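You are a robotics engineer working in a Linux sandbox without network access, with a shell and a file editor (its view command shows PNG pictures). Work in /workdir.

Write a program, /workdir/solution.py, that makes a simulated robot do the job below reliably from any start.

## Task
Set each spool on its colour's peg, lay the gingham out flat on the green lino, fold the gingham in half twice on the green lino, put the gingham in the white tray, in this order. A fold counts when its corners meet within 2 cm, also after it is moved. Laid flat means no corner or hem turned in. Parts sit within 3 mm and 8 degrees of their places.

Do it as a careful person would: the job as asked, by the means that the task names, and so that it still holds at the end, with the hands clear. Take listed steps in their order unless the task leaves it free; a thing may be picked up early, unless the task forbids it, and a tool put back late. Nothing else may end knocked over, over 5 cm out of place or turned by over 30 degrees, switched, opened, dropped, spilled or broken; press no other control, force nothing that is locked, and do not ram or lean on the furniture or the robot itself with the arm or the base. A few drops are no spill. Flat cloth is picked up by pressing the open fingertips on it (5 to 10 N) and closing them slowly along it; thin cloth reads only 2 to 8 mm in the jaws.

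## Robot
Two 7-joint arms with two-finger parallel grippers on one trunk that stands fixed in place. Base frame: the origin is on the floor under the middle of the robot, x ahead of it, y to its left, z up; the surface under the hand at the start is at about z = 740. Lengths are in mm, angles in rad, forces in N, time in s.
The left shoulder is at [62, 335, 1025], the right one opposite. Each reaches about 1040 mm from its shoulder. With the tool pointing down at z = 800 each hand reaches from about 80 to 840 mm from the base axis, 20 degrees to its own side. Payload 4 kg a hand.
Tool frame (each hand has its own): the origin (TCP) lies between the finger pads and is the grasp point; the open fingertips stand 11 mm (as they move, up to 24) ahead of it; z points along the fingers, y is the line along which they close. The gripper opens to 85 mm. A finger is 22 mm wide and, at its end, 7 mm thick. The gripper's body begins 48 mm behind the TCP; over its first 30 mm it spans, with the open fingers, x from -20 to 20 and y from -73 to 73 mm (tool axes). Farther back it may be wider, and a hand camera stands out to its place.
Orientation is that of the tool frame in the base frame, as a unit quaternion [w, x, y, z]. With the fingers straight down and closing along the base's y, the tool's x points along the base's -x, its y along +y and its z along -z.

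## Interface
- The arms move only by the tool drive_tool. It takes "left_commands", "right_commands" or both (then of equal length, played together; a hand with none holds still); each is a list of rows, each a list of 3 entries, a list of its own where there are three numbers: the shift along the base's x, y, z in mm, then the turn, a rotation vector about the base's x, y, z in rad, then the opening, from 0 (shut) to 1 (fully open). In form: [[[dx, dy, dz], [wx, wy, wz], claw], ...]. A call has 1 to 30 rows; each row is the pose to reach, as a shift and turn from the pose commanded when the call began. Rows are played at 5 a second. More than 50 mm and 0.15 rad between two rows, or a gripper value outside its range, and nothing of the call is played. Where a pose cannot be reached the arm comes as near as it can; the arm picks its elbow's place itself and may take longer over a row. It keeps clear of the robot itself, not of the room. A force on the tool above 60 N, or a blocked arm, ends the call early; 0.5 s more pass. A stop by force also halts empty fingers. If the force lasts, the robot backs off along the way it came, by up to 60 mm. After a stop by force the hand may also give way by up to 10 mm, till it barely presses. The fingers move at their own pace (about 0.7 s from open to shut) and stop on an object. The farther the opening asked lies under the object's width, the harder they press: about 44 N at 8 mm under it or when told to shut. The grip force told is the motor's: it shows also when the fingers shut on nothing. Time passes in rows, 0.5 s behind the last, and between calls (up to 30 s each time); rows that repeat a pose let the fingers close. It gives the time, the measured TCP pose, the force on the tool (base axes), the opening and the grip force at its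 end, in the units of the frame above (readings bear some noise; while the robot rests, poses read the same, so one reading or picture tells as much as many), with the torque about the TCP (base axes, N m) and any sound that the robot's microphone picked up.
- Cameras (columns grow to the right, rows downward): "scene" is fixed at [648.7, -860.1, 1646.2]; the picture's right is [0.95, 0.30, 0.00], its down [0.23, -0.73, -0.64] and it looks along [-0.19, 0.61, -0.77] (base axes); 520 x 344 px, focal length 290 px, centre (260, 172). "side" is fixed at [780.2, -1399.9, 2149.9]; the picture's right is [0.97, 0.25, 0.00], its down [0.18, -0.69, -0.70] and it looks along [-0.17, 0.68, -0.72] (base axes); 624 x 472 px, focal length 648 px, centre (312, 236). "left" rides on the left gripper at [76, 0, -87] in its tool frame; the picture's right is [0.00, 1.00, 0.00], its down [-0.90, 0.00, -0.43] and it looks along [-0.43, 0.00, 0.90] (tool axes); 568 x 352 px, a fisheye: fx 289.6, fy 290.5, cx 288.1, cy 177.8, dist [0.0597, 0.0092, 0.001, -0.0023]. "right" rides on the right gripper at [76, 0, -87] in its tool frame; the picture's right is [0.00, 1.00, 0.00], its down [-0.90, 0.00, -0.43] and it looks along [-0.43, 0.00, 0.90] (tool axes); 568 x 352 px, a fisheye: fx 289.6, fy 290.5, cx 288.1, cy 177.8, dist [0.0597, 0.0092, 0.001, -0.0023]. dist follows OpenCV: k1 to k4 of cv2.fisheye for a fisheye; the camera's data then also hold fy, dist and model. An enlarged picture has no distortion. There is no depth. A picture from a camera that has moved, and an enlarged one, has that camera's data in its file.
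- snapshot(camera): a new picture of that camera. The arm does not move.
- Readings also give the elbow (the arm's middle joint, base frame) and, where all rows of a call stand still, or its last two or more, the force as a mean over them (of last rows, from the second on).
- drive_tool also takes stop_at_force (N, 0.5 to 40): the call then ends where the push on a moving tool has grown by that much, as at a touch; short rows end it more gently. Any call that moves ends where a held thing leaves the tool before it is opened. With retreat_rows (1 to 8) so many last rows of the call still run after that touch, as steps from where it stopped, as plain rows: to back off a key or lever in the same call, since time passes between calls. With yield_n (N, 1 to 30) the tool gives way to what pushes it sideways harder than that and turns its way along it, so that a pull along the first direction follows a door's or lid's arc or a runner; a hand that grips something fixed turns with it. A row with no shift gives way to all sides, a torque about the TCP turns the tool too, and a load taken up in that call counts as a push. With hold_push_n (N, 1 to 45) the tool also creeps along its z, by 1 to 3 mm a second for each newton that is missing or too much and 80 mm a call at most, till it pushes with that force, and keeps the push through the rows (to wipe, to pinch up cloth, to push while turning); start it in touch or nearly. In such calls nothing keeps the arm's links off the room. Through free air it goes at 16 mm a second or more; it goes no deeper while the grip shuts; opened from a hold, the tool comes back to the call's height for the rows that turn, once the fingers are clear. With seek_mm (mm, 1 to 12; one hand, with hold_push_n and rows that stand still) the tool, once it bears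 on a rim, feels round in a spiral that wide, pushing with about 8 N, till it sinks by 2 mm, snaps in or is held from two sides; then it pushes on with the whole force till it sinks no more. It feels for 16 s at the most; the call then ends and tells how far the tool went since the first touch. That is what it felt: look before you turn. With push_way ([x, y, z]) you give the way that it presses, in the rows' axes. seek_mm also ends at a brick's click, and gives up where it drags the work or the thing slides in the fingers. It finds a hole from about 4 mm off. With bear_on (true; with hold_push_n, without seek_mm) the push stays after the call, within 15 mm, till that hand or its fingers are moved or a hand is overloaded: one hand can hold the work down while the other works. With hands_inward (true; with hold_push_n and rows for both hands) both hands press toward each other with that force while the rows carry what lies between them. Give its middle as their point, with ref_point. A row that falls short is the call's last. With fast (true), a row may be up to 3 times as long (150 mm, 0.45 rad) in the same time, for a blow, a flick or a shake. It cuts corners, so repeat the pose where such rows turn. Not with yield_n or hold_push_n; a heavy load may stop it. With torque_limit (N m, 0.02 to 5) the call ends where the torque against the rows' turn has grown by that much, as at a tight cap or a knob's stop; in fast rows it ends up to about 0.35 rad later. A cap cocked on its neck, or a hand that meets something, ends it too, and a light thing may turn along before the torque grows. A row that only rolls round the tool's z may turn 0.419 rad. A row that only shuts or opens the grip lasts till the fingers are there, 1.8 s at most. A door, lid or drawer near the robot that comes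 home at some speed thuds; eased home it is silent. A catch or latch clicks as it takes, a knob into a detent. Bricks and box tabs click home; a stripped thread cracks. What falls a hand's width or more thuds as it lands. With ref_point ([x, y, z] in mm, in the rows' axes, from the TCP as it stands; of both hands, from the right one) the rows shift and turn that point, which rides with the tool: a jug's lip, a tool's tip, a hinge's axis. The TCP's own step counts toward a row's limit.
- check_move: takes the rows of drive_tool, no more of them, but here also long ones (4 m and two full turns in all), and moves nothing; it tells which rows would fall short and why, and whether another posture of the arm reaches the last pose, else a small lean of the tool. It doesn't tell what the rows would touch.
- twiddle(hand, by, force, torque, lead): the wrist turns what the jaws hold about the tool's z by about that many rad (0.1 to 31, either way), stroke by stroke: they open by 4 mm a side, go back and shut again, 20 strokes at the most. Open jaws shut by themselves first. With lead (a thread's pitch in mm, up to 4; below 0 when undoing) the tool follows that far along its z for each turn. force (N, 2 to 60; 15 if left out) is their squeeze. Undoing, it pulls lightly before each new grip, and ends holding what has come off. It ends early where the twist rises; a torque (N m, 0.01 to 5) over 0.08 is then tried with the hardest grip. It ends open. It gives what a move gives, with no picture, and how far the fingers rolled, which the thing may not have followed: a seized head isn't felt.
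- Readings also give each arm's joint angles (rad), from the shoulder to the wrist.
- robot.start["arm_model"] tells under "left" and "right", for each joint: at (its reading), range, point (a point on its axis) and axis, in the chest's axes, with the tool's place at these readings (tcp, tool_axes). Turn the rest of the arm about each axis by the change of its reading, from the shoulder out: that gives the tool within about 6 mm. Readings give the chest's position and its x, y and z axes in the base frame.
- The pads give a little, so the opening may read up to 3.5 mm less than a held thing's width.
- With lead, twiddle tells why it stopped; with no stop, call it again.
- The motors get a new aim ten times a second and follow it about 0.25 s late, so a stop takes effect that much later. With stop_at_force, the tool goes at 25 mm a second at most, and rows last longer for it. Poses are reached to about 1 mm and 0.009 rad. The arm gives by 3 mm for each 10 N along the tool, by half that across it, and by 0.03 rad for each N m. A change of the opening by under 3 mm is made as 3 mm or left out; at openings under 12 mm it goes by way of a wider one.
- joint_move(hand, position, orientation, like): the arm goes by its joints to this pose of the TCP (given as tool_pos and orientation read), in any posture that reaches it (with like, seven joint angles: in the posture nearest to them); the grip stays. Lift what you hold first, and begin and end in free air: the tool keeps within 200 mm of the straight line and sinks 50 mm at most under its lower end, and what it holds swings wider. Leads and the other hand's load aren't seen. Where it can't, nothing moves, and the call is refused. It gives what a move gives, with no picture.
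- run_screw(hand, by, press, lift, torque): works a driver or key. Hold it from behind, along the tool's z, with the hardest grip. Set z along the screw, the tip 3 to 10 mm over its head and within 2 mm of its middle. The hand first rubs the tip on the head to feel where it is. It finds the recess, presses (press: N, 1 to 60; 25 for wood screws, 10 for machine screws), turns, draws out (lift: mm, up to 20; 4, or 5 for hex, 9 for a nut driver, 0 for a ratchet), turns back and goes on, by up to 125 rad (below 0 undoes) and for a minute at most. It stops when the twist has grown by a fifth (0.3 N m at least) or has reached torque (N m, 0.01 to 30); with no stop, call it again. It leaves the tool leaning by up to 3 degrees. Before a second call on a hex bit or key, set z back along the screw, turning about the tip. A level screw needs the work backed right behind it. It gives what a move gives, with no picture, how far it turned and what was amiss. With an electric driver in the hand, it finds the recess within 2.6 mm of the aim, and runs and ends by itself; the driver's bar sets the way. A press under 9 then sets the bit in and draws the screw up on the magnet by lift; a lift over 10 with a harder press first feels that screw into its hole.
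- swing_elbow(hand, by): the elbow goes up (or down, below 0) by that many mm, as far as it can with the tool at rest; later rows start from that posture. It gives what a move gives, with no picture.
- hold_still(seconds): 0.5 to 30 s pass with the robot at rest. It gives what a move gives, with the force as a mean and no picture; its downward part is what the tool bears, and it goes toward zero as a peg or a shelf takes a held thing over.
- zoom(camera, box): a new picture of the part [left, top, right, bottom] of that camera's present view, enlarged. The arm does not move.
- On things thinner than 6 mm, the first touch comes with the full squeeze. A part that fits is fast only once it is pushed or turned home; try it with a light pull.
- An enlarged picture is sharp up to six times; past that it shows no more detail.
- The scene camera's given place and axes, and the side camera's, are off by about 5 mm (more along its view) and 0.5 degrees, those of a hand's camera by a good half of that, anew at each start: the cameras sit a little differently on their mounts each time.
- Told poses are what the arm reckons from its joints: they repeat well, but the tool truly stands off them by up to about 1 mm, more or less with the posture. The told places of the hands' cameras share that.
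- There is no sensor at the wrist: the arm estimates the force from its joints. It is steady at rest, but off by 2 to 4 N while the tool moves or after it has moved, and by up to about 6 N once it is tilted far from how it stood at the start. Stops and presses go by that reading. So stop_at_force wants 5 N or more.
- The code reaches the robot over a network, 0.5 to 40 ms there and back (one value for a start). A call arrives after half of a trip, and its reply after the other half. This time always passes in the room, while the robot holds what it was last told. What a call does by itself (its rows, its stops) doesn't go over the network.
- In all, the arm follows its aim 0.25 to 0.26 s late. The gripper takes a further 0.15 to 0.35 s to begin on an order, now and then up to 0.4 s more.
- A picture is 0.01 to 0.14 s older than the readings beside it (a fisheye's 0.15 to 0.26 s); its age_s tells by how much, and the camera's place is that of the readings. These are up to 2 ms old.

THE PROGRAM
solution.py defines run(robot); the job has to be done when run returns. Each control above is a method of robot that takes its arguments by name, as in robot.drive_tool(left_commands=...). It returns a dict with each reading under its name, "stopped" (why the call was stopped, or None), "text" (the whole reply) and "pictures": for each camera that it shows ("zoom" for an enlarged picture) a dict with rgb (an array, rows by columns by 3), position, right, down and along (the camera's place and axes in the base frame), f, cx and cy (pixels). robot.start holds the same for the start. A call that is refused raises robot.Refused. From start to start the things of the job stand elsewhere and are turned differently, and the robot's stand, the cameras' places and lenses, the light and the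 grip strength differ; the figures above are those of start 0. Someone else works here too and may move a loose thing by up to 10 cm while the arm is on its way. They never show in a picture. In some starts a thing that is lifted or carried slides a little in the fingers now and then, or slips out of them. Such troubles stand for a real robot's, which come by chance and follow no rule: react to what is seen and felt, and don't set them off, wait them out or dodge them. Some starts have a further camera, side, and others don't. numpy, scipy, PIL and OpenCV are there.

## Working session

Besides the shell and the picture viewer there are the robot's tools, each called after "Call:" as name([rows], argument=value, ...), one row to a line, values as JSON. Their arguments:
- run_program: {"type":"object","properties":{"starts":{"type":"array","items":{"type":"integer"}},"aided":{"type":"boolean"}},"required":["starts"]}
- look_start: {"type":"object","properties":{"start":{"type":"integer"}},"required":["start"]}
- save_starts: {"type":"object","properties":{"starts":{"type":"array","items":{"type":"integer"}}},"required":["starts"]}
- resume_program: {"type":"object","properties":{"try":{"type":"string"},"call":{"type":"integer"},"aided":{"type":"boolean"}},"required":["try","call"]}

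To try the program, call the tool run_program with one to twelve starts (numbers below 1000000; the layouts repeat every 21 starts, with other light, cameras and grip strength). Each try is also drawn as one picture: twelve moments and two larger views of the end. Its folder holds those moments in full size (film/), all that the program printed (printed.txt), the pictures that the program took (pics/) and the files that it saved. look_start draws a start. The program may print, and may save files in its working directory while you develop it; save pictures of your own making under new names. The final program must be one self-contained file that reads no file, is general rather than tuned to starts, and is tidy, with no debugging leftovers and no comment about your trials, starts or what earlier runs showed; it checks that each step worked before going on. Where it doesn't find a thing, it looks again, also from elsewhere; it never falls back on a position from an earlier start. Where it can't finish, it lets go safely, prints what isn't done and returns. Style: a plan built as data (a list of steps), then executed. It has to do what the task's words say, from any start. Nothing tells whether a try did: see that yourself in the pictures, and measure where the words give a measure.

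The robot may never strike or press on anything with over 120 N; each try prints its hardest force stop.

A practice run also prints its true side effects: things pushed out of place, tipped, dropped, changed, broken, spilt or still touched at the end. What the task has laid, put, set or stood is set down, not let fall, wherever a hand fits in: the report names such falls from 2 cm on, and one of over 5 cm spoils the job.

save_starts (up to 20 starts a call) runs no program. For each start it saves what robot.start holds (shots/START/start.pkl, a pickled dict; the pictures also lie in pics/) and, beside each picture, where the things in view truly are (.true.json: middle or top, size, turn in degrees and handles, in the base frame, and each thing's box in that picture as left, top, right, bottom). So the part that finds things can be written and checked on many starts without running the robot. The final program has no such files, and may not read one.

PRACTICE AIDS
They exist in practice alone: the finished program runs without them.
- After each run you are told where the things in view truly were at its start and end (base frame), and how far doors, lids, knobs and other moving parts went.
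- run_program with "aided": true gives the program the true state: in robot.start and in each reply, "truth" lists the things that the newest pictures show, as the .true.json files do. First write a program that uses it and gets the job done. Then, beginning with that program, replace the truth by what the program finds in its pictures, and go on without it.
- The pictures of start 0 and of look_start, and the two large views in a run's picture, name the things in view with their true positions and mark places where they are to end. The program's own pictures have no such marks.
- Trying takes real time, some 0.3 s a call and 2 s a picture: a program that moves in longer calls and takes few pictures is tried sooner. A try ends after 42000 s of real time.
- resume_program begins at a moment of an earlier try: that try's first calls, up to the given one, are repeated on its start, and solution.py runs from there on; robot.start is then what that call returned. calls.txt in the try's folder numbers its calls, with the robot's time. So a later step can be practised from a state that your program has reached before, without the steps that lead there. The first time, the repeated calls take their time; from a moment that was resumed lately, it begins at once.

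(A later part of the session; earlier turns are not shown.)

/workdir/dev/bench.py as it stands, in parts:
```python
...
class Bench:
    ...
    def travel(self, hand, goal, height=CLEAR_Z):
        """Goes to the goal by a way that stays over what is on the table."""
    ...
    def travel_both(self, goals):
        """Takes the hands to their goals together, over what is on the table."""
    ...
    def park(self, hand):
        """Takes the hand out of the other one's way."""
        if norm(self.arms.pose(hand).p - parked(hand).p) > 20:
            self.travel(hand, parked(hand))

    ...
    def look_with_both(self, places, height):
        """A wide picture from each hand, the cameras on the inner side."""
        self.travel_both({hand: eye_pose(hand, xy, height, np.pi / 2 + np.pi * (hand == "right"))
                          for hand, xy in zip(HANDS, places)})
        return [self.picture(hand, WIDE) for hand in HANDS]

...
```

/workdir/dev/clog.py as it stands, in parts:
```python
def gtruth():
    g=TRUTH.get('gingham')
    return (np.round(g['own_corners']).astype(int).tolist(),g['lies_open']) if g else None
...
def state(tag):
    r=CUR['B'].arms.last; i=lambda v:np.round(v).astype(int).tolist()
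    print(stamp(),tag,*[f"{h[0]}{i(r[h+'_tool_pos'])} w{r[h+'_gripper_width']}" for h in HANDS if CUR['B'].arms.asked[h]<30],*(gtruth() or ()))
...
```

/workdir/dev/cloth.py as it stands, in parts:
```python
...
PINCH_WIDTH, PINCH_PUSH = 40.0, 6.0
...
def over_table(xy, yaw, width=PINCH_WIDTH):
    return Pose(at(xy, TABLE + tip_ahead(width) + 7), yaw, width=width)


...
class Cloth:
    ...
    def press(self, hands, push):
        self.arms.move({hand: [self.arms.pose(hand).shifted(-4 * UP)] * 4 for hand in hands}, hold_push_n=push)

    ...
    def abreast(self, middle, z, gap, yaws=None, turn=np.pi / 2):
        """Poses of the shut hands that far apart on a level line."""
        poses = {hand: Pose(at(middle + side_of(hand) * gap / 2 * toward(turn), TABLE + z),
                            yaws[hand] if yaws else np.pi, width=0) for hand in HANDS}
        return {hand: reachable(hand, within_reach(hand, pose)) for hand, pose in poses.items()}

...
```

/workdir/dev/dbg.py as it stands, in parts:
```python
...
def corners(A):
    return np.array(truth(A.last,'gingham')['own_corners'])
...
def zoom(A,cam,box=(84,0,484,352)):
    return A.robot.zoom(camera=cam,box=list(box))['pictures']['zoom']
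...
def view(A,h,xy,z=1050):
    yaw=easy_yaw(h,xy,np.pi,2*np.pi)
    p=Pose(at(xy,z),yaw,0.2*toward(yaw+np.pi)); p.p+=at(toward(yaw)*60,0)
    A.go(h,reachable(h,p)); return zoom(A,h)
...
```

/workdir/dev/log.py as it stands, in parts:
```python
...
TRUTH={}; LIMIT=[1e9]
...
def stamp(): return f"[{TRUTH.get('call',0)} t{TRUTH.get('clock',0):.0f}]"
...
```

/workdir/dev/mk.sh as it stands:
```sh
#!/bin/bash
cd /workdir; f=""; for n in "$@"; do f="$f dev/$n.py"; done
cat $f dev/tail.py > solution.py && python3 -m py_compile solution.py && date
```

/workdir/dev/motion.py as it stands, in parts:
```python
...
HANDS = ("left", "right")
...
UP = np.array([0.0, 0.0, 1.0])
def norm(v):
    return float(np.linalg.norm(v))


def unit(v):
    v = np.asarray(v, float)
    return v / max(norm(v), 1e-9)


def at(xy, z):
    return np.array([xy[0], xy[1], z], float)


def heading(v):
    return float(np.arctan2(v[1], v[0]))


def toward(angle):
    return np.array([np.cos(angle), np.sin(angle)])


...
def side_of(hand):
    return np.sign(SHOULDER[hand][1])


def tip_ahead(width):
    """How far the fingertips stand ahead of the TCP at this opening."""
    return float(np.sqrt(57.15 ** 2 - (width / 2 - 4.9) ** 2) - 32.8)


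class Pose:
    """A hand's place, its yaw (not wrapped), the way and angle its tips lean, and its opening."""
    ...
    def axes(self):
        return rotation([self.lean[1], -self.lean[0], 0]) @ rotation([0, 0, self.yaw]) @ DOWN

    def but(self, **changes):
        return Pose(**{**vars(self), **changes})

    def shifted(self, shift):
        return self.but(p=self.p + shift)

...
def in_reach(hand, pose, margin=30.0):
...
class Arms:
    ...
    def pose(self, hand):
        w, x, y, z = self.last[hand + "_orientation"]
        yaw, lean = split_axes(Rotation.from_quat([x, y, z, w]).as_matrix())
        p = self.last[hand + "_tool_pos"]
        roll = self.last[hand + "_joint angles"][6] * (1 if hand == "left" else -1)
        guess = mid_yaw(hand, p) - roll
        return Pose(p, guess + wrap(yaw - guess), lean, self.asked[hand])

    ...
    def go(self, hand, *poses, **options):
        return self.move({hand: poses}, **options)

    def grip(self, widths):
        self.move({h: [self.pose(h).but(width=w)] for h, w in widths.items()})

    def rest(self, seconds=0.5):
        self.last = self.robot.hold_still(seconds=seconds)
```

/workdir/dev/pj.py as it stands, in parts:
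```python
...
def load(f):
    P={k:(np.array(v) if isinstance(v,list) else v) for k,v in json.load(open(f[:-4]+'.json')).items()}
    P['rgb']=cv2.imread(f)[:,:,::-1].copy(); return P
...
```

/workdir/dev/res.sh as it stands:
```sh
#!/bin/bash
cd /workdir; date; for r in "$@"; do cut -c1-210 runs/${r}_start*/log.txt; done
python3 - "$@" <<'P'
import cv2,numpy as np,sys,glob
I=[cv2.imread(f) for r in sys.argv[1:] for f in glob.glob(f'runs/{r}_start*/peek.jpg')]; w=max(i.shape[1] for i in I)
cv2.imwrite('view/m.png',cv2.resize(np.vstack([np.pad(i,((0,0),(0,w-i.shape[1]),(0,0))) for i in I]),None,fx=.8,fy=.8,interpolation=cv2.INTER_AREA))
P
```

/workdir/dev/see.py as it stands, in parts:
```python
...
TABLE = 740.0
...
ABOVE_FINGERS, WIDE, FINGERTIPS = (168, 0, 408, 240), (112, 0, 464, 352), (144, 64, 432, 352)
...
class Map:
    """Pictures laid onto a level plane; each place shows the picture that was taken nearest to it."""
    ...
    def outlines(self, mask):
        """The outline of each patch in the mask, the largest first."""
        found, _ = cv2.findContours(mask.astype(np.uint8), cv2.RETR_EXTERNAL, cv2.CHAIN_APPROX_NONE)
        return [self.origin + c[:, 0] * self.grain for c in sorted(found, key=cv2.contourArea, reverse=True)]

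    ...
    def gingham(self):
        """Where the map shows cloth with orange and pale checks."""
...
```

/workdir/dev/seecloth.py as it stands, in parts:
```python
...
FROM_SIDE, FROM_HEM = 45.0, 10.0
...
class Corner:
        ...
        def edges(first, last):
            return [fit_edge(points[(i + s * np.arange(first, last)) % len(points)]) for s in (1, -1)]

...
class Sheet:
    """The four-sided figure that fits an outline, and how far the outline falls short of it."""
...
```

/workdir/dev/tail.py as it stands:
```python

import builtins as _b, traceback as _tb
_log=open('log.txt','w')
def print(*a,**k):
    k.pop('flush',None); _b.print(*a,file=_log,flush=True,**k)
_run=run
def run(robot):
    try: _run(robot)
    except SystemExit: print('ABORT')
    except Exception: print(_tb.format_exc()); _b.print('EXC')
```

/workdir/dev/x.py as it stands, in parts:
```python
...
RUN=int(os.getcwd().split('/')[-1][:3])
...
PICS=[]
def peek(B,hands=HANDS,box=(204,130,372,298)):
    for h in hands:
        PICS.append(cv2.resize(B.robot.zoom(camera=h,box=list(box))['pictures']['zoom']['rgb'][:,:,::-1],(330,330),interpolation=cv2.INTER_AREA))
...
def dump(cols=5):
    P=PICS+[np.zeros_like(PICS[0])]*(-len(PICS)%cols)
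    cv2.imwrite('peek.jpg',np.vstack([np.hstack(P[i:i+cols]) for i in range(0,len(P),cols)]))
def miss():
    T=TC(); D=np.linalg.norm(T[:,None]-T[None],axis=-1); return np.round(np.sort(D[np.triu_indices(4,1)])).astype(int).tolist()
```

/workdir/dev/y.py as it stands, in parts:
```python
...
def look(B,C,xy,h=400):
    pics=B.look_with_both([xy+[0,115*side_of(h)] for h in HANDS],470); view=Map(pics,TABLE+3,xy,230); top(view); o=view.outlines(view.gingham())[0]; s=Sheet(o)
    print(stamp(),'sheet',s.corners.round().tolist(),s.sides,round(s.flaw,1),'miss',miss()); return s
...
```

View /workdir/start0/pics/000_side.png

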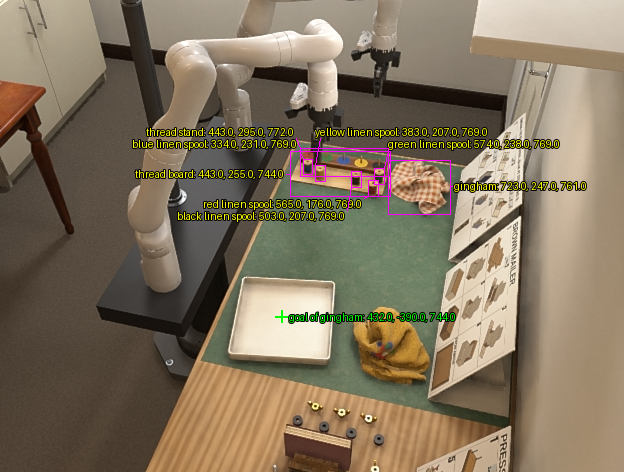

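```bash
cd /workdir
cat > dev/fold.py <<'E'


# ---------------------------------------------------------------- folding

HALF_HANGS = 182.0


def leaning(hand, pose, way):
    """The pose, leaning that way about its fingertips as far as the arm needs."""
    for angle in np.arange(0, 0.7, 0.02):
        trial = pose.but(lean=angle * way).shifted(np.sin(angle) * at(-tip_ahead(pose.width) * way, 11))
        if in_reach(hand, trial, 20):
            return trial
    return pose


class Folder:
    """Folds the flat cloth: both hands lift it by its middle line and lay it down to one side."""

    def __init__(self, cloth):
        self.cloth, self.bench, self.arms = cloth, cloth.bench, cloth.arms

    def middle_line(self, sheet, yaws, width):
        """Poses over the middles of the sheet's left and right edges, the fingers closing along the edges."""
        middles = (sheet.corners + np.roll(sheet.corners, -1, 0)) / 2
        ends = dict(zip(HANDS, np.roll(middles, -np.argmax(middles[:, 1]), 0)[::2]))
        line = unit(ends["left"] - ends["right"])
        return {hand: leaning(hand, over_table(ends[hand] - FROM_HEM * side_of(hand) * line, heading(line) + yaws[hand],
                                               width), side_of(hand) * line) for hand in HANDS}

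    def pinch_layers(self, poses):
        """Pushes all layers up into an arch, lifts the fingertips off the table and shuts them on the arch."""
        arms = self.arms
        self.bench.travel_both(poses)
        self.cloth.press(poses, PINCH_PUSH)
        arms.move({hand: [arms.pose(hand).but(width=46)] for hand in poses}, hold_push_n=PINCH_PUSH)
        raised = {hand: pose.but(p=at(pose.p, pose.p[2] + 32 - 7 - tip_ahead(pose.width))) for hand, pose in poses.items()}
        arms.move({hand: [pose.but(width=46)] * 2 for hand, pose in raised.items()})
        arms.move({hand: [pose.but(width=0)] for hand, pose in raised.items()})
        arms.move({hand: [arms.pose(hand).shifted(20 * UP)] for hand in poses})
        state("arch")

    def lay_over(self, yaws, end, turn, way, drag):
        """Lifts the cloth till both halves hang, turns the line of the hands and lays it down going that way."""
        arms, move = self.arms, self.cloth.move_abreast
        left, right = (arms.pose(hand).p[:2] + 15 * arms.pose(hand).axes[:2, 2] for hand in HANDS)
        middle, gap, line, start = (left + right) / 2, norm(left - right) + 2, heading(left - right) % (2 * np.pi), end - drag * way

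        def stage(xy, height, angle):
            return self.cloth.abreast(xy, height, gap, {hand: angle + yaws[hand] for hand in HANDS}, angle)

        top = HALF_HANGS + 40
        move([stage(middle, height, line) for height in (120, top)], step=30)
        move([stage(middle + t * (start - middle), top, line + t * (turn - line)) for t in np.linspace(0, 1, 7)[1:]], step=35)
        arms.rest(1.0)
        state("hang")
        move([stage(end - back * way, height, turn) for back, height in
              ((drag, HALF_HANGS + 6), (min(drag - 125, 200), HALF_HANGS - 27), (30, 50), (0, 30))], step=25)
        arms.grip({hand: 34 for hand in HANDS})
        arms.move({hand: [arms.pose(hand).shifted(at(10 * way, rise)) for rise in (25, 60)] for hand in HANDS}, step=20)
        state("free")
E
cat > dev/z.py <<'E'
def sheet_at(B,xy,half=230):
    pics=B.look_with_both([np.array(xy)+[0,115*side_of(h)] for h in HANDS],470); view=Map(pics,TABLE+3,xy,half); top(view); o=view.outlines(view.gingham())[0]; s=Sheet(o)
    print(stamp(),'sheet',s.corners.round().tolist(),s.sides,round(s.flaw,1),'miss',miss(),gtruth()); return s
import pickle
def sidecam(B,xyz,half=200):
    s=pickle.load(open('/workdir/shots/8/start.pkl','rb'))['pictures']['side'] if 0 else SIDE8
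    d=np.array(xyz,float)-s['position']; u=np.array([d@s['right'],d@s['down']])/(d@s['along'])*s['f']+[s['cx'],s['cy']]; r=half*s['f']/(d@s['along'])
    PICS.append(cv2.resize(B.robot.zoom(camera='side',box=[int(v) for v in (*(u-r),*(u+r))])['pictures']['zoom']['rgb'][:,:,::-1],(330,330),interpolation=cv2.INTER_AREA))
E
python3 - <<'P' >> dev/z.py
import pickle
s=pickle.load(open('shots/8/start.pkl','rb'))['pictures']
c=s.get('side') or s['scene']
print('SIDE8=',{k:(list(map(float,v)) if hasattr(v,'__len__') else v) for k,v in c.items() if k in('position','right','down','along','f','cx','cy')},'#',list(s))
P
tail -1 dev/z.py
cat > dev/e27.py <<'E'
def run(robot):
    B,C,A=start(robot); F=Folder(C); Y={'left':np.pi,'right':0}
    s=sheet_at(B,(500,-40))
    F.pinch_layers(F.middle_line(s,Y,85)); peek(B)
    F.lay_over(Y,np.array([545,40.]),np.pi/2,np.array([1.,0]),335)
    s=sheet_at(B,(460,40)); A.rest(); dump(4)
E
dev/mk.sh motion see seecloth bench cloth fold log clog x z e27
```

```text
SIDE8= {'position': [581.3, 1341.9, 2034.1], 'right': [-0.9971, 0.0757, 0.0], 'down': [0.0497, 0.6545, -0.7544], 'along': [-0.0571, -0.7523, -0.6564], 'f': 648.4, 'cx': 312.0, 'cy': 236.0} # ['scene', 'right', 'left', 'side']
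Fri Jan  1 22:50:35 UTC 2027
```

Call:
resume_program(try="035_start8", call=131, aided=true)

```text
start 8: the program ran to its end; ended at 321 s after 25 calls; force stops 0; side effects: none; picture: runs/050_start8/film.png
truly, at the start (base frame, mm): red linen spool middle [493.0, 207.0, 769.0], turned -90.0 degrees; green linen spool middle [641.0, 231.0, 769.0], turned -14.0 degrees; blue linen spool middle [373.0, 207.0, 769.0], turned -90.0 degrees; yellow linen spool middle [433.0, 207.0, 769.0], turned -90.0 degrees; black linen spool middle [553.0, 207.0, 769.0], turned -90.0 degrees; gingham middle [778.0, 235.0, 759.0], its own corners [[781.0, 200.0, 742.0], [794.0, 108.0, 756.0], [798.0, 100.0, 763.0], [672.0, 289.0, 741.0]], 27% lying open; green lino top [590.0, -85.0, 740.0], turned -90.0 degrees; fabric tray top [476.0, -430.0, 744.0], turned -73.0 degrees; thread stand middle [493.0, 295.0, 772.0], turned -90.0 degrees; thread board middle [493.0, 255.0, 744.0], turned -90.0 degrees; white tray middle [476.0, -430.0, 755.0], turned -73.0 degrees; yellow painting t-shirt middle [766.0, -410.0, 775.0], its own corners (two of the hem, then the upper outer ends) [[847.0, -415.0, 742.0], [771.0, -433.0, 741.0], [750.0, -312.0, 741.0], [827.0, -483.0, 743.0]], the middle of its top edge [674.0, -357.0, 742.0], 17% lying open
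truly, at the end (base frame, mm): red linen spool middle [493.0, 207.0, 769.0], turned -90.0 degrees; green linen spool middle [672.0, 236.0, 754.0], turned -90.0 degrees; blue linen spool middle [373.0, 207.0, 769.0], turned -90.0 degrees; yellow linen spool middle [433.0, 207.0, 769.0], turned -90.0 degrees; black linen spool middle [553.0, 207.0, 769.0], turned -90.0 degrees; gingham middle [486.0, 36.0, 744.0], its own corners [[398.0, -39.0, 741.0], [400.0, -65.0, 741.0], [400.0, -70.0, 742.0], [421.0, -48.0, 741.0]], 28% lying open; green lino top [590.0, -85.0, 740.0], turned -90.0 degrees; fabric tray top [476.0, -430.0, 744.0], turned -73.0 degrees; thread stand middle [493.0, 295.0, 772.0], turned -90.0 degrees; thread board middle [493.0, 255.0, 744.0], turned -90.0 degrees
```

```bash
cd /workdir && dev/res.sh 050; cat runs/050_start8/calls.txt | tail -28 | tr '\n' ';'
```

```text
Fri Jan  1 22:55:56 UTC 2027
[5 t285] sheet [[317.0, -134.0], [682.0, -129.0], [675.0, 54.0], [319.0, 52.0]] [365.4 183.6 356.8 186.3] 4.4 miss [6, 11, 350, 354, 358, 362] ([[679, -128, 742], [321, -128, 741], [317, -132, 742], [671, -129,
[9 t296]   NOT OK {'left': (array([497.,  43., 772.]), 4.73, array([-0.,  0.]), array([496.,  46., 766.]), 4.73, [0.709, 0.834, 0.222, 1.581, -0.237, 0.756, -1.967]), 'right': (array([ 499., -122.,  772.]), 1.5
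[11 t298] arch l[497, 43, 792] w3.6 r[499, -122, 791] w4.0 [[639, -121, 742], [358, -145, 741], [358, -151, 742], [625, -124, 748]] 0.41
[16 t304] hang l[210, 124, 961] w3.6 r[210, -43, 962] w4.0 [[219, -39, 781], [205, -64, 785], [193, -68, 788], [235, -40, 801]] 0.05
[19 t312] free [[398, -39, 741], [400, -65, 741], [400, -70, 742], [421, -48, 741]] 0.28
[24 t320] sheet [[400.0, -69.0], [584.0, -51.0], [576.0, 137.0], [377.0, 137.0]] [184.6 188.3 199.5 206.9] 23.8 miss [5, 25, 26, 27, 30, 31] ([[398, -39, 741], [400, -65, 741], [400, -70, 742], [421, -48, 741]]
129 279.6 s hold_still;130 279.6 s zoom;131 280.6 s hold_still;132 282.7 s drive_tool;133 283.8 s hold_still;134 283.8 s zoom;135 284.8 s hold_still;136 284.8 s zoom;137 291.5 s drive_tool;138 292.8 s drive_tool;139 294.9 s drive_tool;140 295.8 s drive_tool;141 297.0 s drive_tool;142 297.8 s drive_tool;143 297.8 s zoom;144 297.8 s zoom;145 299.9 s drive_tool;146 302.8 s drive_tool;147 304.3 s hold_still;148 308.4 s drive_tool;149 310.2 s drive_tool;150 311.6 s drive_tool;151 317.7 s drive_tool;152 318.7 s hold_still;153 318.7 s zoom;154 319.8 s hold_still;155 319.8 s zoom;156 321.0 s hold_still;
```

View /workdir/runs/050_start8/peek.jpg

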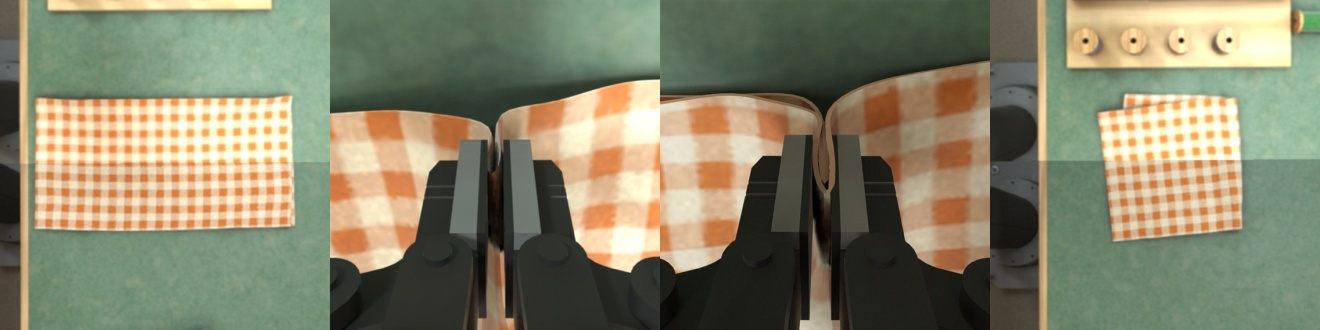

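```bash
cd /workdir
cat > dev/e28.py <<'E'
class Fake: pass
def staged(B,C,P,stages,rise):
    A=B.arms; base={h:p.p[2]-7-tip_ahead(p.width) for h,p in P.items()}
    def over(h,w,up): return P[h].but(p=at(P[h].p,base[h]+tip_ahead(w)+up),width=w)
    B.travel_both(P)
    for i,(w0,w1) in enumerate(stages):
        if i: A.move({h:[over(h,max(stages[i-1][1],0)+6,9),over(h,w0,9),over(h,w0,9),over(h,w0,7)] for h in P}); peek(B)
        C.press(P,6)
        A.move({h:[A.pose(h).but(width=w1)] for h in P},hold_push_n=6)
    A.move({h:[over(h,w1,rise+3)]*2 for h in P}); peek(B)
    A.move({h:[over(h,w1,rise+3).but(width=0)] for h in P})
    A.move({h:[A.pose(h).shifted(20*UP)] for h in P}); state('pinched'); peek(B)
def run(robot):
    B,C,A=start(robot); A.rest(); F=Folder(C); Y={'left':np.pi,'right':0}
    V={51:([(44,18),(48,22)],3),52:([(44,0),(62,26)],5),53:([(44,18),(76,34)],6)}[RUN]
    s=Fake(); s.corners=np.array([[317.0, -134.0], [682.0, -129.0], [675.0, 54.0], [319.0, 52.0]])
    staged(B,C,F.middle_line(s,Y,V[0][0][0]),*V)
    F.lay_over(Y,np.array([545,40.]),np.pi/2,np.array([1.,0]),335)
    print(V,miss()); A.rest(); dump(6)
E
dev/mk.sh motion see seecloth bench cloth fold log clog x z e28
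```

```text
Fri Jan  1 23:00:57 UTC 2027
```

Call:
resume_program(try="035_start8", call=131, aided=true)

```text
start 8: the program ran to its end; ended at 314 s after 23 calls; force stops 0; side effects: none; picture: runs/051_start8/film.png
truly, at the start (base frame, mm): red linen spool middle [493.0, 207.0, 769.0], turned -90.0 degrees; green linen spool middle [641.0, 231.0, 769.0], turned -14.0 degrees; blue linen spool middle [373.0, 207.0, 769.0], turned -90.0 degrees; yellow linen spool middle [433.0, 207.0, 769.0], turned -90.0 degrees; black linen spool middle [553.0, 207.0, 769.0], turned -90.0 degrees; gingham middle [778.0, 235.0, 759.0], its own corners [[781.0, 200.0, 742.0], [794.0, 108.0, 756.0], [798.0, 100.0, 763.0], [672.0, 289.0, 741.0]], 27% lying open; green lino top [590.0, -85.0, 740.0], turned -90.0 degrees; fabric tray top [476.0, -430.0, 744.0], turned -73.0 degrees; thread stand middle [493.0, 295.0, 772.0], turned -90.0 degrees; thread board middle [493.0, 255.0, 744.0], turned -90.0 degrees; white tray middle [476.0, -430.0, 755.0], turned -73.0 degrees; yellow painting t-shirt middle [766.0, -410.0, 775.0], its own corners (two of the hem, then the upper outer ends) [[847.0, -415.0, 742.0], [771.0, -433.0, 741.0], [750.0, -312.0, 741.0], [827.0, -483.0, 743.0]], the middle of its top edge [674.0, -357.0, 742.0], 17% lying open
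truly, at the end (base frame, mm): red linen spool middle [493.0, 207.0, 769.0], turned -90.0 degrees; green linen spool middle [672.0, 236.0, 754.0], turned -90.0 degrees; blue linen spool middle [373.0, 207.0, 769.0], turned -90.0 degrees; yellow linen spool middle [433.0, 207.0, 769.0], turned -90.0 degrees; black linen spool middle [553.0, 207.0, 769.0], turned -90.0 degrees; gingham middle [453.0, 79.0, 746.0], its own corners [[308.0, 150.0, 741.0], [308.0, 137.0, 742.0], [377.0, -39.0, 741.0], [406.0, -48.0, 741.0]], 35% lying open; green lino top [590.0, -85.0, 740.0], turned -90.0 degrees; fabric tray top [476.0, -430.0, 744.0], turned -73.0 degrees; thread board middle [493.0, 255.0, 744.0], turned -90.0 degrees; thread stand middle [493.0, 295.0, 772.0], turned -90.0 degrees; white tray middle [476.0, -430.0, 755.0], turned -73.0 degrees; binding leaflet middle [982.0, 150.0, 873.0], turned -90.0 degrees; yellow painting t-shirt middle [766.0, -410.0, 775.0], its own corners (two of the hem, then the upper outer ends) [[847.0, -415.0, 742.0], [771.0, -433.0, 741.0], [750.0, -312.0, 741.0], [827.0, -483.0, 743.0]], the middle of its top edge [674.0, -357.0, 742.0], 17% lying open
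```

Call:
resume_program(try="035_start8", call=131, aided=true)

```text
start 8: the program ran to its end; ended at 319 s after 23 calls; force stops 0; side effects: none; picture: runs/052_start8/film.png
truly, at the start (base frame, mm): red linen spool middle [493.0, 207.0, 769.0], turned -90.0 degrees; green linen spool middle [641.0, 231.0, 769.0], turned -14.0 degrees; blue linen spool middle [373.0, 207.0, 769.0], turned -90.0 degrees; yellow linen spool middle [433.0, 207.0, 769.0], turned -90.0 degrees; black linen spool middle [553.0, 207.0, 769.0], turned -90.0 degrees; gingham middle [778.0, 235.0, 759.0], its own corners [[781.0, 200.0, 742.0], [794.0, 108.0, 756.0], [798.0, 100.0, 763.0], [672.0, 289.0, 741.0]], 27% lying open; green lino top [590.0, -85.0, 740.0], turned -90.0 degrees; fabric tray top [476.0, -430.0, 744.0], turned -73.0 degrees; thread stand middle [493.0, 295.0, 772.0], turned -90.0 degrees; thread board middle [493.0, 255.0, 744.0], turned -90.0 degrees; white tray middle [476.0, -430.0, 755.0], turned -73.0 degrees; yellow painting t-shirt middle [766.0, -410.0, 775.0], its own corners (two of the hem, then the upper outer ends) [[847.0, -415.0, 742.0], [771.0, -433.0, 741.0], [750.0, -312.0, 741.0], [827.0, -483.0, 743.0]], the middle of its top edge [674.0, -357.0, 742.0], 17% lying open
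truly, at the end (base frame, mm): red linen spool middle [493.0, 207.0, 769.0], turned -90.0 degrees; green linen spool middle [672.0, 236.0, 754.0], turned -90.0 degrees; blue linen spool middle [373.0, 207.0, 769.0], turned -90.0 degrees; yellow linen spool middle [433.0, 207.0, 769.0], turned -90.0 degrees; black linen spool middle [553.0, 207.0, 769.0], turned -90.0 degrees; gingham middle [468.0, 65.0, 747.0], its own corners [[335.0, 102.0, 741.0], [338.0, 66.0, 741.0], [395.0, -47.0, 741.0], [388.0, -34.0, 741.0]], 31% lying open; green lino top [590.0, -85.0, 740.0], turned -90.0 degrees; fabric tray top [476.0, -430.0, 744.0], turned -73.0 degrees; thread board middle [493.0, 255.0, 744.0], turned -90.0 degrees; thread stand middle [493.0, 295.0, 772.0], turned -90.0 degrees; white tray middle [476.0, -430.0, 755.0], turned -73.0 degrees; binding leaflet middle [982.0, 150.0, 873.0], turned -90.0 degrees; yellow painting t-shirt middle [766.0, -410.0, 775.0], its own corners (two of the hem, then the upper outer ends) [[847.0, -415.0, 742.0], [771.0, -433.0, 741.0], [750.0, -312.0, 741.0], [827.0, -483.0, 743.0]], the middle of its top edge [674.0, -357.0, 742.0], 17% lying open
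```

Call:
resume_program(try="035_start8", call=131, aided=true)

```text
start 8: the program ran to its end; ended at 316 s after 23 calls; force stops 0; side effects: none; picture: runs/053_start8/film.png
truly, at the start (base frame, mm): red linen spool middle [493.0, 207.0, 769.0], turned -90.0 degrees; green linen spool middle [641.0, 231.0, 769.0], turned -14.0 degrees; blue linen spool middle [373.0, 207.0, 769.0], turned -90.0 degrees; yellow linen spool middle [433.0, 207.0, 769.0], turned -90.0 degrees; black linen spool middle [553.0, 207.0, 769.0], turned -90.0 degrees; gingham middle [778.0, 235.0, 759.0], its own corners [[781.0, 200.0, 742.0], [794.0, 108.0, 756.0], [798.0, 100.0, 763.0], [672.0, 289.0, 741.0]], 27% lying open; green lino top [590.0, -85.0, 740.0], turned -90.0 degrees; fabric tray top [476.0, -430.0, 744.0], turned -73.0 degrees; thread stand middle [493.0, 295.0, 772.0], turned -90.0 degrees; thread board middle [493.0, 255.0, 744.0], turned -90.0 degrees; white tray middle [476.0, -430.0, 755.0], turned -73.0 degrees; yellow painting t-shirt middle [766.0, -410.0, 775.0], its own corners (two of the hem, then the upper outer ends) [[847.0, -415.0, 742.0], [771.0, -433.0, 741.0], [750.0, -312.0, 741.0], [827.0, -483.0, 743.0]], the middle of its top edge [674.0, -357.0, 742.0], 17% lying open
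truly, at the end (base frame, mm): red linen spool middle [493.0, 207.0, 769.0], turned -90.0 degrees; green linen spool middle [672.0, 236.0, 754.0], turned -90.0 degrees; blue linen spool middle [373.0, 207.0, 769.0], turned -90.0 degrees; yellow linen spool middle [433.0, 207.0, 769.0], turned -90.0 degrees; black linen spool middle [553.0, 207.0, 769.0], turned -90.0 degrees; gingham middle [490.0, 38.0, 744.0], its own corners [[393.0, -41.0, 741.0], [395.0, -45.0, 742.0], [404.0, -57.0, 744.0], [419.0, -52.0, 741.0]], 27% lying open; green lino top [590.0, -85.0, 740.0], turned -90.0 degrees; fabric tray top [476.0, -430.0, 744.0], turned -73.0 degrees; thread board middle [493.0, 255.0, 744.0], turned -90.0 degrees; thread stand middle [493.0, 295.0, 772.0], turned -90.0 degrees; white tray middle [476.0, -430.0, 755.0], turned -73.0 degrees; binding leaflet middle [982.0, 150.0, 873.0], turned -90.0 degrees; yellow painting t-shirt middle [766.0, -410.0, 775.0], its own corners (two of the hem, then the upper outer ends) [[847.0, -415.0, 742.0], [771.0, -433.0, 741.0], [750.0, -312.0, 741.0], [827.0, -483.0, 743.0]], the middle of its top edge [674.0, -357.0, 742.0], 17% lying open
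```

```bash
cd /workdir && dev/res.sh 051 052 053 | grep -v "NOT OK"
```

```text
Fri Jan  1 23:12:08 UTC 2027
[14 t299] pinched l[496, 43, 789] w8.4 r[499, -122, 788] w11.2 [[657, -122, 742], [344, -125, 741], [342, -128, 742], [644, -125, 748]] 0.43
[19 t306] hang l[210, 123, 961] w8.4 r[210, -44, 962] w11.2 [[220, 139, 695], [190, 125, 700], [192, -39, 774], [222, -38, 791]] 0.1
[22 t312] free [[308, 150, 741], [308, 137, 742], [377, -39, 741], [406, -48, 741]] 0.35
([(44, 18), (48, 22)], 3) [13, 30, 189, 201, 209, 221]
[14 t303] pinched l[497, 43, 792] w3.6 r[499, -122, 792] w10.8 [[665, -112, 741], [356, -134, 741], [355, -138, 742], [656, -113, 749]] 0.43
[19 t310] hang l[210, 124, 961] w3.6 r[211, -43, 962] w10.8 [[198, 69, 718], [186, 42, 727], [190, -57, 791], [236, -37, 781]] 0.09
[22 t318] free [[335, 102, 741], [338, 66, 741], [395, -47, 741], [388, -34, 741]] 0.31
([(44, 0), (62, 26)], 5) [15, 36, 112, 127, 146, 161]
[14 t300] pinched l[497, 44, 792] w3.6 r[499, -121, 792] w4.0 [[655, -122, 741], [356, -132, 741], [358, -139, 741], [639, -126, 748]] 0.42
[19 t307] hang l[210, 124, 962] w3.6 r[210, -43, 962] w4.0 [[221, -43, 774], [205, -46, 777], [194, -57, 789], [238, -42, 796]] 0.05
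[22 t314] free [[393, -41, 741], [395, -45, 742], [404, -57, 744], [419, -52, 741]] 0.27
([(44, 18), (76, 34)], 6) [5, 15, 16, 20, 25, 28]
```

View /workdir/view/m.png

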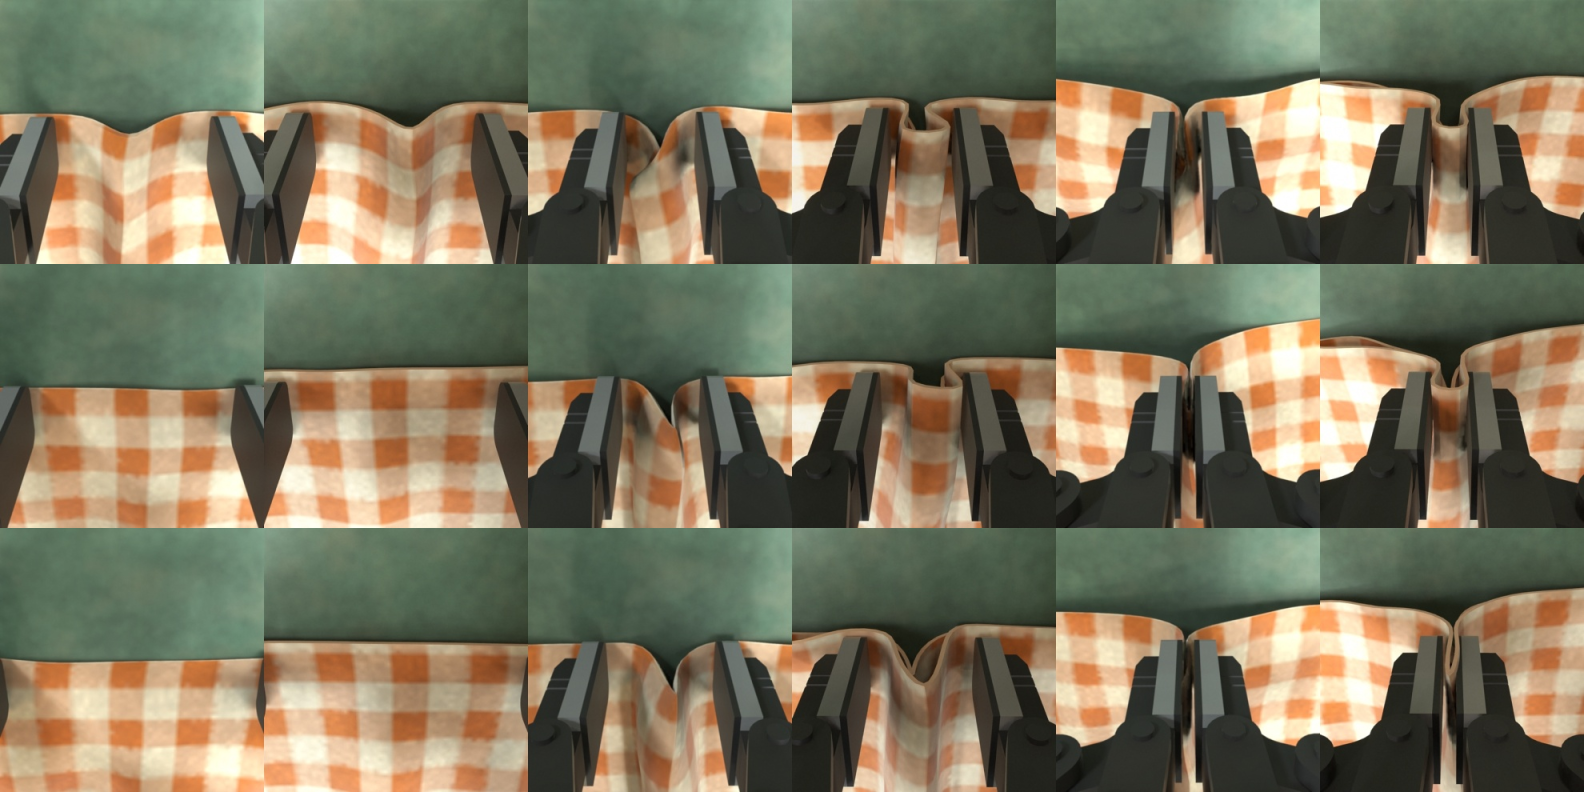

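```bash
cd /workdir && for r in 035 036 037 038 039 040 042 043 044 045 046 047 049; do echo "== $r"; grep -E "pinched|hang|free|^\(" runs/${r}_start8/log.txt | tail -4 | sed -e 's/\[[0-9]* t[0-9]*\] //' | cut -c1-170; done; cat dev/e23.py dev/e24.py | cut -c1-220
```

```text
== 035
free [[679, -128, 742], [321, -128, 741], [317, -132, 742], [671, -129, 749]] 0.51
pinched l[498, 44, 787] w2.0 r[500, -122, 789] w2.4 [[664, -127, 741], [339, -130, 741], [339, -136, 742], [655, -128, 749]] 0.46
hang l[290, 38, 945] w2.0 r[291, -131, 945] w2.4 [[379, -33, 741], [276, 31, 736], [275, -138, 758], [303, -123, 761]] 0.13
free [[438, -46, 741], [356, 81, 741], [416, -140, 741], [454, -104, 741]] 0.33
== 036
== 037
pinched l[497, 44, 786] w4.0 r[500, -121, 789] w10.8 [[657, -119, 741], [344, -120, 741], [342, -123, 742], [644, -122, 748]] 0.43
hang l[320, 16, 945] w4.0 r[320, -150, 944] w10.8 [[356, -41, 741], [280, -45, 709], [290, -142, 758], [349, -146, 776]] 0.1
free [[432, -23, 741], [384, -39, 745], [434, -140, 741], [456, -150, 741]] 0.3
== 038
pinched l[497, 44, 786] w4.0 r[499, -119, 790] w4.0 [[653, -124, 741], [359, -132, 741], [355, -136, 742], [642, -126, 749]] 0.42
hang l[320, 15, 945] w4.0 r[320, -150, 945] w4.0 [[329, -148, 755], [315, -157, 773], [304, -162, 775], [347, -151, 777]] 0.05
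free [[441, -152, 741], [456, -162, 743], [454, -166, 747], [479, -148, 741]] 0.26
== 039
pinched l[497, 42, 787] w3.2 r[499, -123, 787] w10.8 [[655, -122, 742], [344, -116, 741], [340, -120, 742], [643, -123, 748]] 0.43
hang l[320, 16, 944] w3.2 r[320, -150, 945] w10.8 [[364, -74, 741], [295, -33, 741], [291, -142, 758], [343, -147, 778]] 0.09
free [[448, -68, 741], [395, -40, 741], [434, -139, 741], [456, -148, 741]] 0.29
== 040
== 042
pinched l[497, 42, 782] w2.8 r[499, -120, 786] w2.8 [[665, -128, 741], [340, -131, 741], [338, -136, 742], [655, -129, 749]] 0.46
hang l[340, 35, 947] w2.8 r[340, -129, 948] w2.8 [[340, -79, 741], [302, -23, 741], [321, -143, 764], [356, -126, 765]] 0.1
free [[407, -65, 741], [388, -10, 741], [457, -140, 741], [463, -132, 741]] 0.33
(44, 12, 0) [10, 58, 87, 90, 143, 147]
== 043
pinched l[497, 42, 781] w3.6 r[499, -120, 786] w4.4 [[656, -120, 741], [361, -135, 741], [359, -140, 742], [643, -124, 748]] 0.42
hang l[340, 35, 946] w3.6 r[340, -129, 946] w4.4 [[352, -122, 758], [339, -140, 776], [329, -142, 776], [368, -129, 779]] 0.06
free [[464, -131, 741], [480, -146, 741], [478, -149, 745], [504, -128, 741]] 0.27
(74, 12, 0) [5, 22, 23, 30, 34, 40]
== 044
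pinched l[498, 42, 775] w2.4 r[498, -120, 778] w2.4 [[664, -129, 741], [342, -133, 741], [337, -136, 742], [656, -130, 749]] 0.46
hang l[340, 34, 947] w2.4 r[340, -129, 947] w2.4 [[391, -69, 741], [332, -18, 741], [315, -141, 763], [356, -125, 765]] 0.12
free [[398, -42, 743], [382, 29, 741], [459, -144, 741], [473, -138, 741]] 0.33
(44, 22, 0) [15, 73, 119, 122, 189, 190]
== 045
pinched l[497, 42, 786] w3.6 r[499, -119, 789] w4.0 [[642, -133, 741], [358, -131, 741], [355, -135, 742], [624, -135, 748]] 0.42
hang l[340, 34, 947] w3.6 r[340, -128, 946] w4.4 [[346, -139, 771], [335, -135, 773], [324, -140, 776], [364, -139, 794]] 0.06
free [[463, -135, 741], [463, -133, 743], [462, -138, 745], [514, -118, 741]] 0.26
(80, 6, 0) [3, 5, 5, 53, 54, 56]
== 046
pinched l[497, 42, 794] w4.0 r[498, -120, 794] w4.4 [[641, -131, 741], [356, -129, 741], [355, -134, 742], [624, -136, 748]] 0.41
hang l[261, 34, 949] w4.0 r[260, -129, 950] w4.4 [[268, -137, 768], [255, -136, 769], [247, -142, 775], [286, -136, 789]] 0.06
    A.grip({h:W for h in HANDS}); B.move({h:[A.pose(h).shifted(at(12*way,25)),A.pose(h).shifted(at(15*way,60))] for h in HANDS},step=20); state('free'); peek(B,['right'])
== 047
pinched l[497, 42, 802] w4.0 r[499, -120, 802] w10.8 [[646, -126, 741], [348, -128, 741], [344, -132, 742], [638, -128, 748]] 0.42
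hang l[261, 34, 950] w4.0 r[260, -129, 950] w10.8 [[249, -35, 708], [230, -33, 712], [239, -135, 761], [285, -136, 780]] 0.08
free [[443, -31, 741], [444, -19, 743], [494, -135, 741], [520, -142, 741]] 0.32
((34,), 18, 6, 50) [12, 27, 116, 126, 135, 145]
== 049
pinched l[498, 42, 802] w4.0 r[498, -120, 802] w10.0 [[651, -124, 742], [347, -130, 741], [345, -133, 742], [638, -128, 748]] 0.43
hang l[260, 34, 949] w4.0 r[260, -129, 950] w10.0 [[256, -28, 706], [236, -33, 710], [242, -137, 763], [287, -135, 778]] 0.08
free [[441, -19, 741], [442, -15, 744], [494, -134, 741], [516, -142, 741]] 0.31
((48, 50), 18, 6, None) [5, 23, 127, 130, 144, 147]
def run(robot):
    B,C,A=start(robot); h='right'
    for W,push,inset,rows in [(60,6,10,1),(80,6,10,1),(60,12,10,1),(60,6,28,1),(60,6,10,8),(40,12,10,8)]:
        T=TC()[:,:2]; e=unit(T[0]+T[3]-T[1]-T[2]); xy=T.mean(0)+inset*across(e)
        P=over_table(xy,heading(e)+np.pi/2,W); B.travel(h,P); C.press([h],push); z=A.pose(h).p[2]
        A.move({h:[A.pose(h).but(width=W*(1-(i+1)/rows)) for i in range(rows)]},hold_push_n=push); w0=A.opening(h); z1=A.pose(h).p[2]
        B.go(h,A.pose(h).shifted(25*UP)); w1=A.opening(h); peek(B,[h])
        B.go(h,A.pose(h).shifted(55*UP),step=25); A.rest(); peek(B,[h],box=(144,40,432,328))
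        print(stamp(),(W,push,inset,rows),'z',z,z1,'w',w0,w1,A.opening(h),A.last[h+'_finger_force'],gtruth())
        B.go(h,A.pose(h).but(p=at(xy,770)),step=25); C.press([h],4); A.move({h:[A.pose(h).but(width=W)]},hold_push_n=4); B.go(h,A.pose(h).shifted(60*UP)); print('   after',miss(),gtruth()); dump(6)
def run(robot):
    B,C,A=start(robot); s=look(B,C,C.place)
    Y={'left':np.pi,'right':0}; W,inset={37:(60,(10,10)),38:(70,(10,12)),39:(56,(12,8))}[RUN]
    C.pinch(middles(s,Y,inset,W)); peek(B)
    lift_lay(B,C,Y,C.place+[90,-20],np.pi/2,np.array([1.,0]),hang=180,taut=1,drag=280)
    s=look(B,C,C.place); dump()
```

```bash
cd /workdir
cat > dev/e29.py <<'E'
def run(robot):
    B,C,A=start(robot); A.rest(); h='right'
    W,inner,mode={54:(40,22,'hang'),55:(56,38,'low')}[RUN]
    s=sheet_at(B,(490,40)); B.park('left')
    mids=(s.corners+np.roll(s.corners,-1,0))/2; i=np.argmax(mids[:,0]); edge=mids[i]; out=unit(edge-mids[(i+2)%4]); t=heading(out)
    P=over_table(edge-(inner+2-W/2)*out,t+1.5*np.pi,W).shifted(6*UP)
    B.travel(h,P); C.press([h],6); peek(B,[h]); A.move({h:[A.pose(h).but(width=0)]},hold_push_n=6); state('shut'); peek(B,[h])
    A.go(h,A.pose(h).shifted(25*UP)); state('lift')
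    g=A.pose(h); tray=np.array([476,-430.]); a=np.radians(-73); d=toward(a)
    def on(s,z): return Pose(at(tray+s*d,TABLE+z),a+1.5*np.pi,width=0)
    if mode=='hang':
        for z in (110,160,225):
            B.go(h,g.but(p=at(g.p[:2]-out*(z-50)*0.4,TABLE+z)),step=25); A.rest(); state(f'z{z}'); sidecam(B,(520,40,830),150)
        B.go(h,on(-230,215),step=25); A.rest(1); state('turned'); sidecam(B,at(tray-230*d,850),150)
        B.go(h,on(-128,175),on(-70,135),step=22)
    else:
        B.go(h,g.but(p=at(g.p,TABLE+110)),step=25); A.rest(); sidecam(B,(520,40,800),150)
        B.go(h,g.but(p=at(g.p[:2]+[10,-70],TABLE+110),yaw=g.yaw-0.55),step=22); sidecam(B,(520,0,800),150)
        B.go(h,on(-250,110).but(yaw=g.yaw-1.3),step=22); state('turned'); sidecam(B,at(tray-300*d,800),150)
        B.go(h,on(-150,110),step=22); sidecam(B,at(tray-200*d,800),150)
        B.go(h,on(-70,110),step=22)
    state('rim'); sidecam(B,at(tray-130*d,800),150)
    B.go(h,on(0,88),on(50,55),on(85,36),step=22); state('in'); sidecam(B,at(tray,760),170)
    A.grip({h:34}); A.go(h,A.pose(h).shifted(at(8*d,25)),A.pose(h).shifted(at(8*d,70)),step=20); state('free')
    top(Map([B.look(h,tray,400,box=WIDE)],TABLE+8,tray,190)); print(miss(),gtruth(),TRUTH['white tray']['centre']); dump(6)
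E
dev/mk.sh motion see seecloth bench cloth fold log clog x z e29; tail -2 runs/053_start8/calls.txt
```

```text
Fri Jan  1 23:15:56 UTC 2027
153 314.5 s drive_tool
154 315.5 s hold_still
```

Call:
resume_program(try="053_start8", call=154, aided=true)

```text
start 8: the program ran to its end; ended at 357 s after 34 calls; force stops 0; side effects: none; picture: runs/054_start8/film.png
truly, at the start (base frame, mm): red linen spool middle [493.0, 207.0, 769.0], turned -90.0 degrees; green linen spool middle [641.0, 231.0, 769.0], turned -14.0 degrees; blue linen spool middle [373.0, 207.0, 769.0], turned -90.0 degrees; yellow linen spool middle [433.0, 207.0, 769.0], turned -90.0 degrees; black linen spool middle [553.0, 207.0, 769.0], turned -90.0 degrees; gingham middle [778.0, 235.0, 759.0], its own corners [[781.0, 200.0, 742.0], [794.0, 108.0, 756.0], [798.0, 100.0, 763.0], [672.0, 289.0, 741.0]], 27% lying open; green lino top [590.0, -85.0, 740.0], turned -90.0 degrees; fabric tray top [476.0, -430.0, 744.0], turned -73.0 degrees; thread stand middle [493.0, 295.0, 772.0], turned -90.0 degrees; thread board middle [493.0, 255.0, 744.0], turned -90.0 degrees; white tray middle [476.0, -430.0, 755.0], turned -73.0 degrees; yellow painting t-shirt middle [766.0, -410.0, 775.0], its own corners (two of the hem, then the upper outer ends) [[847.0, -415.0, 742.0], [771.0, -433.0, 741.0], [750.0, -312.0, 741.0], [827.0, -483.0, 743.0]], the middle of its top edge [674.0, -357.0, 742.0], 17% lying open
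truly, at the end (base frame, mm): red linen spool middle [493.0, 207.0, 769.0], turned -90.0 degrees; green linen spool middle [672.0, 236.0, 754.0], turned -90.0 degrees; blue linen spool middle [373.0, 207.0, 769.0], turned -90.0 degrees; yellow linen spool middle [433.0, 207.0, 769.0], turned -90.0 degrees; black linen spool middle [553.0, 207.0, 769.0], turned -90.0 degrees; gingham middle [485.0, -385.0, 756.0], its own corners [[582.0, -223.0, 741.0], [519.0, -238.0, 743.0], [363.0, -386.0, 747.0], [364.0, -389.0, 745.0]], 33% lying open; green lino top [590.0, -85.0, 740.0], turned -90.0 degrees; fabric tray top [476.0, -430.0, 744.0], turned -73.0 degrees; white tray middle [476.0, -430.0, 755.0], turned -73.0 degrees; thread stand middle [493.0, 295.0, 772.0], turned -90.0 degrees; wing nut middle [627.0, -620.0, 751.0], turned -10.0 degrees; thread board middle [493.0, 255.0, 744.0], turned -90.0 degrees; black collar middle [595.0, -665.0, 746.0], turned -90.0 degrees; yellow painting t-shirt middle [766.0, -410.0, 775.0], its own corners (two of the hem, then the upper outer ends) [[847.0, -415.0, 742.0], [771.0, -433.0, 741.0], [750.0, -312.0, 741.0], [827.0, -483.0, 743.0]], the middle of its top edge [674.0, -357.0, 742.0], 17% lying open; wing nut middle [692.0, -620.0, 751.0], turned 7.0 degrees; black collar middle [660.0, -665.0, 746.0], turned -90.0 degrees
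```

Call:
resume_program(try="053_start8", call=154, aided=true)

```text
start 8: the program ran to its end; ended at 353 s after 31 calls; force stops 0; side effects: none; picture: runs/055_start8/film.png
truly, at the start (base frame, mm): red linen spool middle [493.0, 207.0, 769.0], turned -90.0 degrees; green linen spool middle [641.0, 231.0, 769.0], turned -14.0 degrees; blue linen spool middle [373.0, 207.0, 769.0], turned -90.0 degrees; yellow linen spool middle [433.0, 207.0, 769.0], turned -90.0 degrees; black linen spool middle [553.0, 207.0, 769.0], turned -90.0 degrees; gingham middle [778.0, 235.0, 759.0], its own corners [[781.0, 200.0, 742.0], [794.0, 108.0, 756.0], [798.0, 100.0, 763.0], [672.0, 289.0, 741.0]], 27% lying open; green lino top [590.0, -85.0, 740.0], turned -90.0 degrees; fabric tray top [476.0, -430.0, 744.0], turned -73.0 degrees; thread stand middle [493.0, 295.0, 772.0], turned -90.0 degrees; thread board middle [493.0, 255.0, 744.0], turned -90.0 degrees; white tray middle [476.0, -430.0, 755.0], turned -73.0 degrees; yellow painting t-shirt middle [766.0, -410.0, 775.0], its own corners (two of the hem, then the upper outer ends) [[847.0, -415.0, 742.0], [771.0, -433.0, 741.0], [750.0, -312.0, 741.0], [827.0, -483.0, 743.0]], the middle of its top edge [674.0, -357.0, 742.0], 17% lying open
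truly, at the end (base frame, mm): red linen spool middle [493.0, 207.0, 769.0], turned -90.0 degrees; green linen spool middle [672.0, 236.0, 754.0], turned -90.0 degrees; blue linen spool middle [373.0, 207.0, 769.0], turned -90.0 degrees; yellow linen spool middle [433.0, 207.0, 769.0], turned -90.0 degrees; black linen spool middle [553.0, 207.0, 769.0], turned -90.0 degrees; gingham middle [475.0, -428.0, 748.0], its own corners [[375.0, -350.0, 745.0], [372.0, -352.0, 747.0], [363.0, -378.0, 748.0], [369.0, -378.0, 745.0]], 27% lying open; green lino top [590.0, -85.0, 740.0], turned -90.0 degrees; fabric tray top [476.0, -430.0, 744.0], turned -73.0 degrees; white tray middle [476.0, -430.0, 755.0], turned -73.0 degrees; thread stand middle [493.0, 295.0, 772.0], turned -90.0 degrees; wing nut middle [627.0, -620.0, 751.0], turned -10.0 degrees; thread board middle [493.0, 255.0, 744.0], turned -90.0 degrees; black collar middle [595.0, -665.0, 746.0], turned -90.0 degrees; yellow painting t-shirt middle [766.0, -410.0, 775.0], its own corners (two of the hem, then the upper outer ends) [[847.0, -415.0, 742.0], [771.0, -433.0, 741.0], [750.0, -312.0, 741.0], [827.0, -483.0, 743.0]], the middle of its top edge [674.0, -357.0, 742.0], 17% lying open; wing nut middle [692.0, -620.0, 751.0], turned 7.0 degrees; black collar middle [660.0, -665.0, 746.0], turned -90.0 degrees
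```

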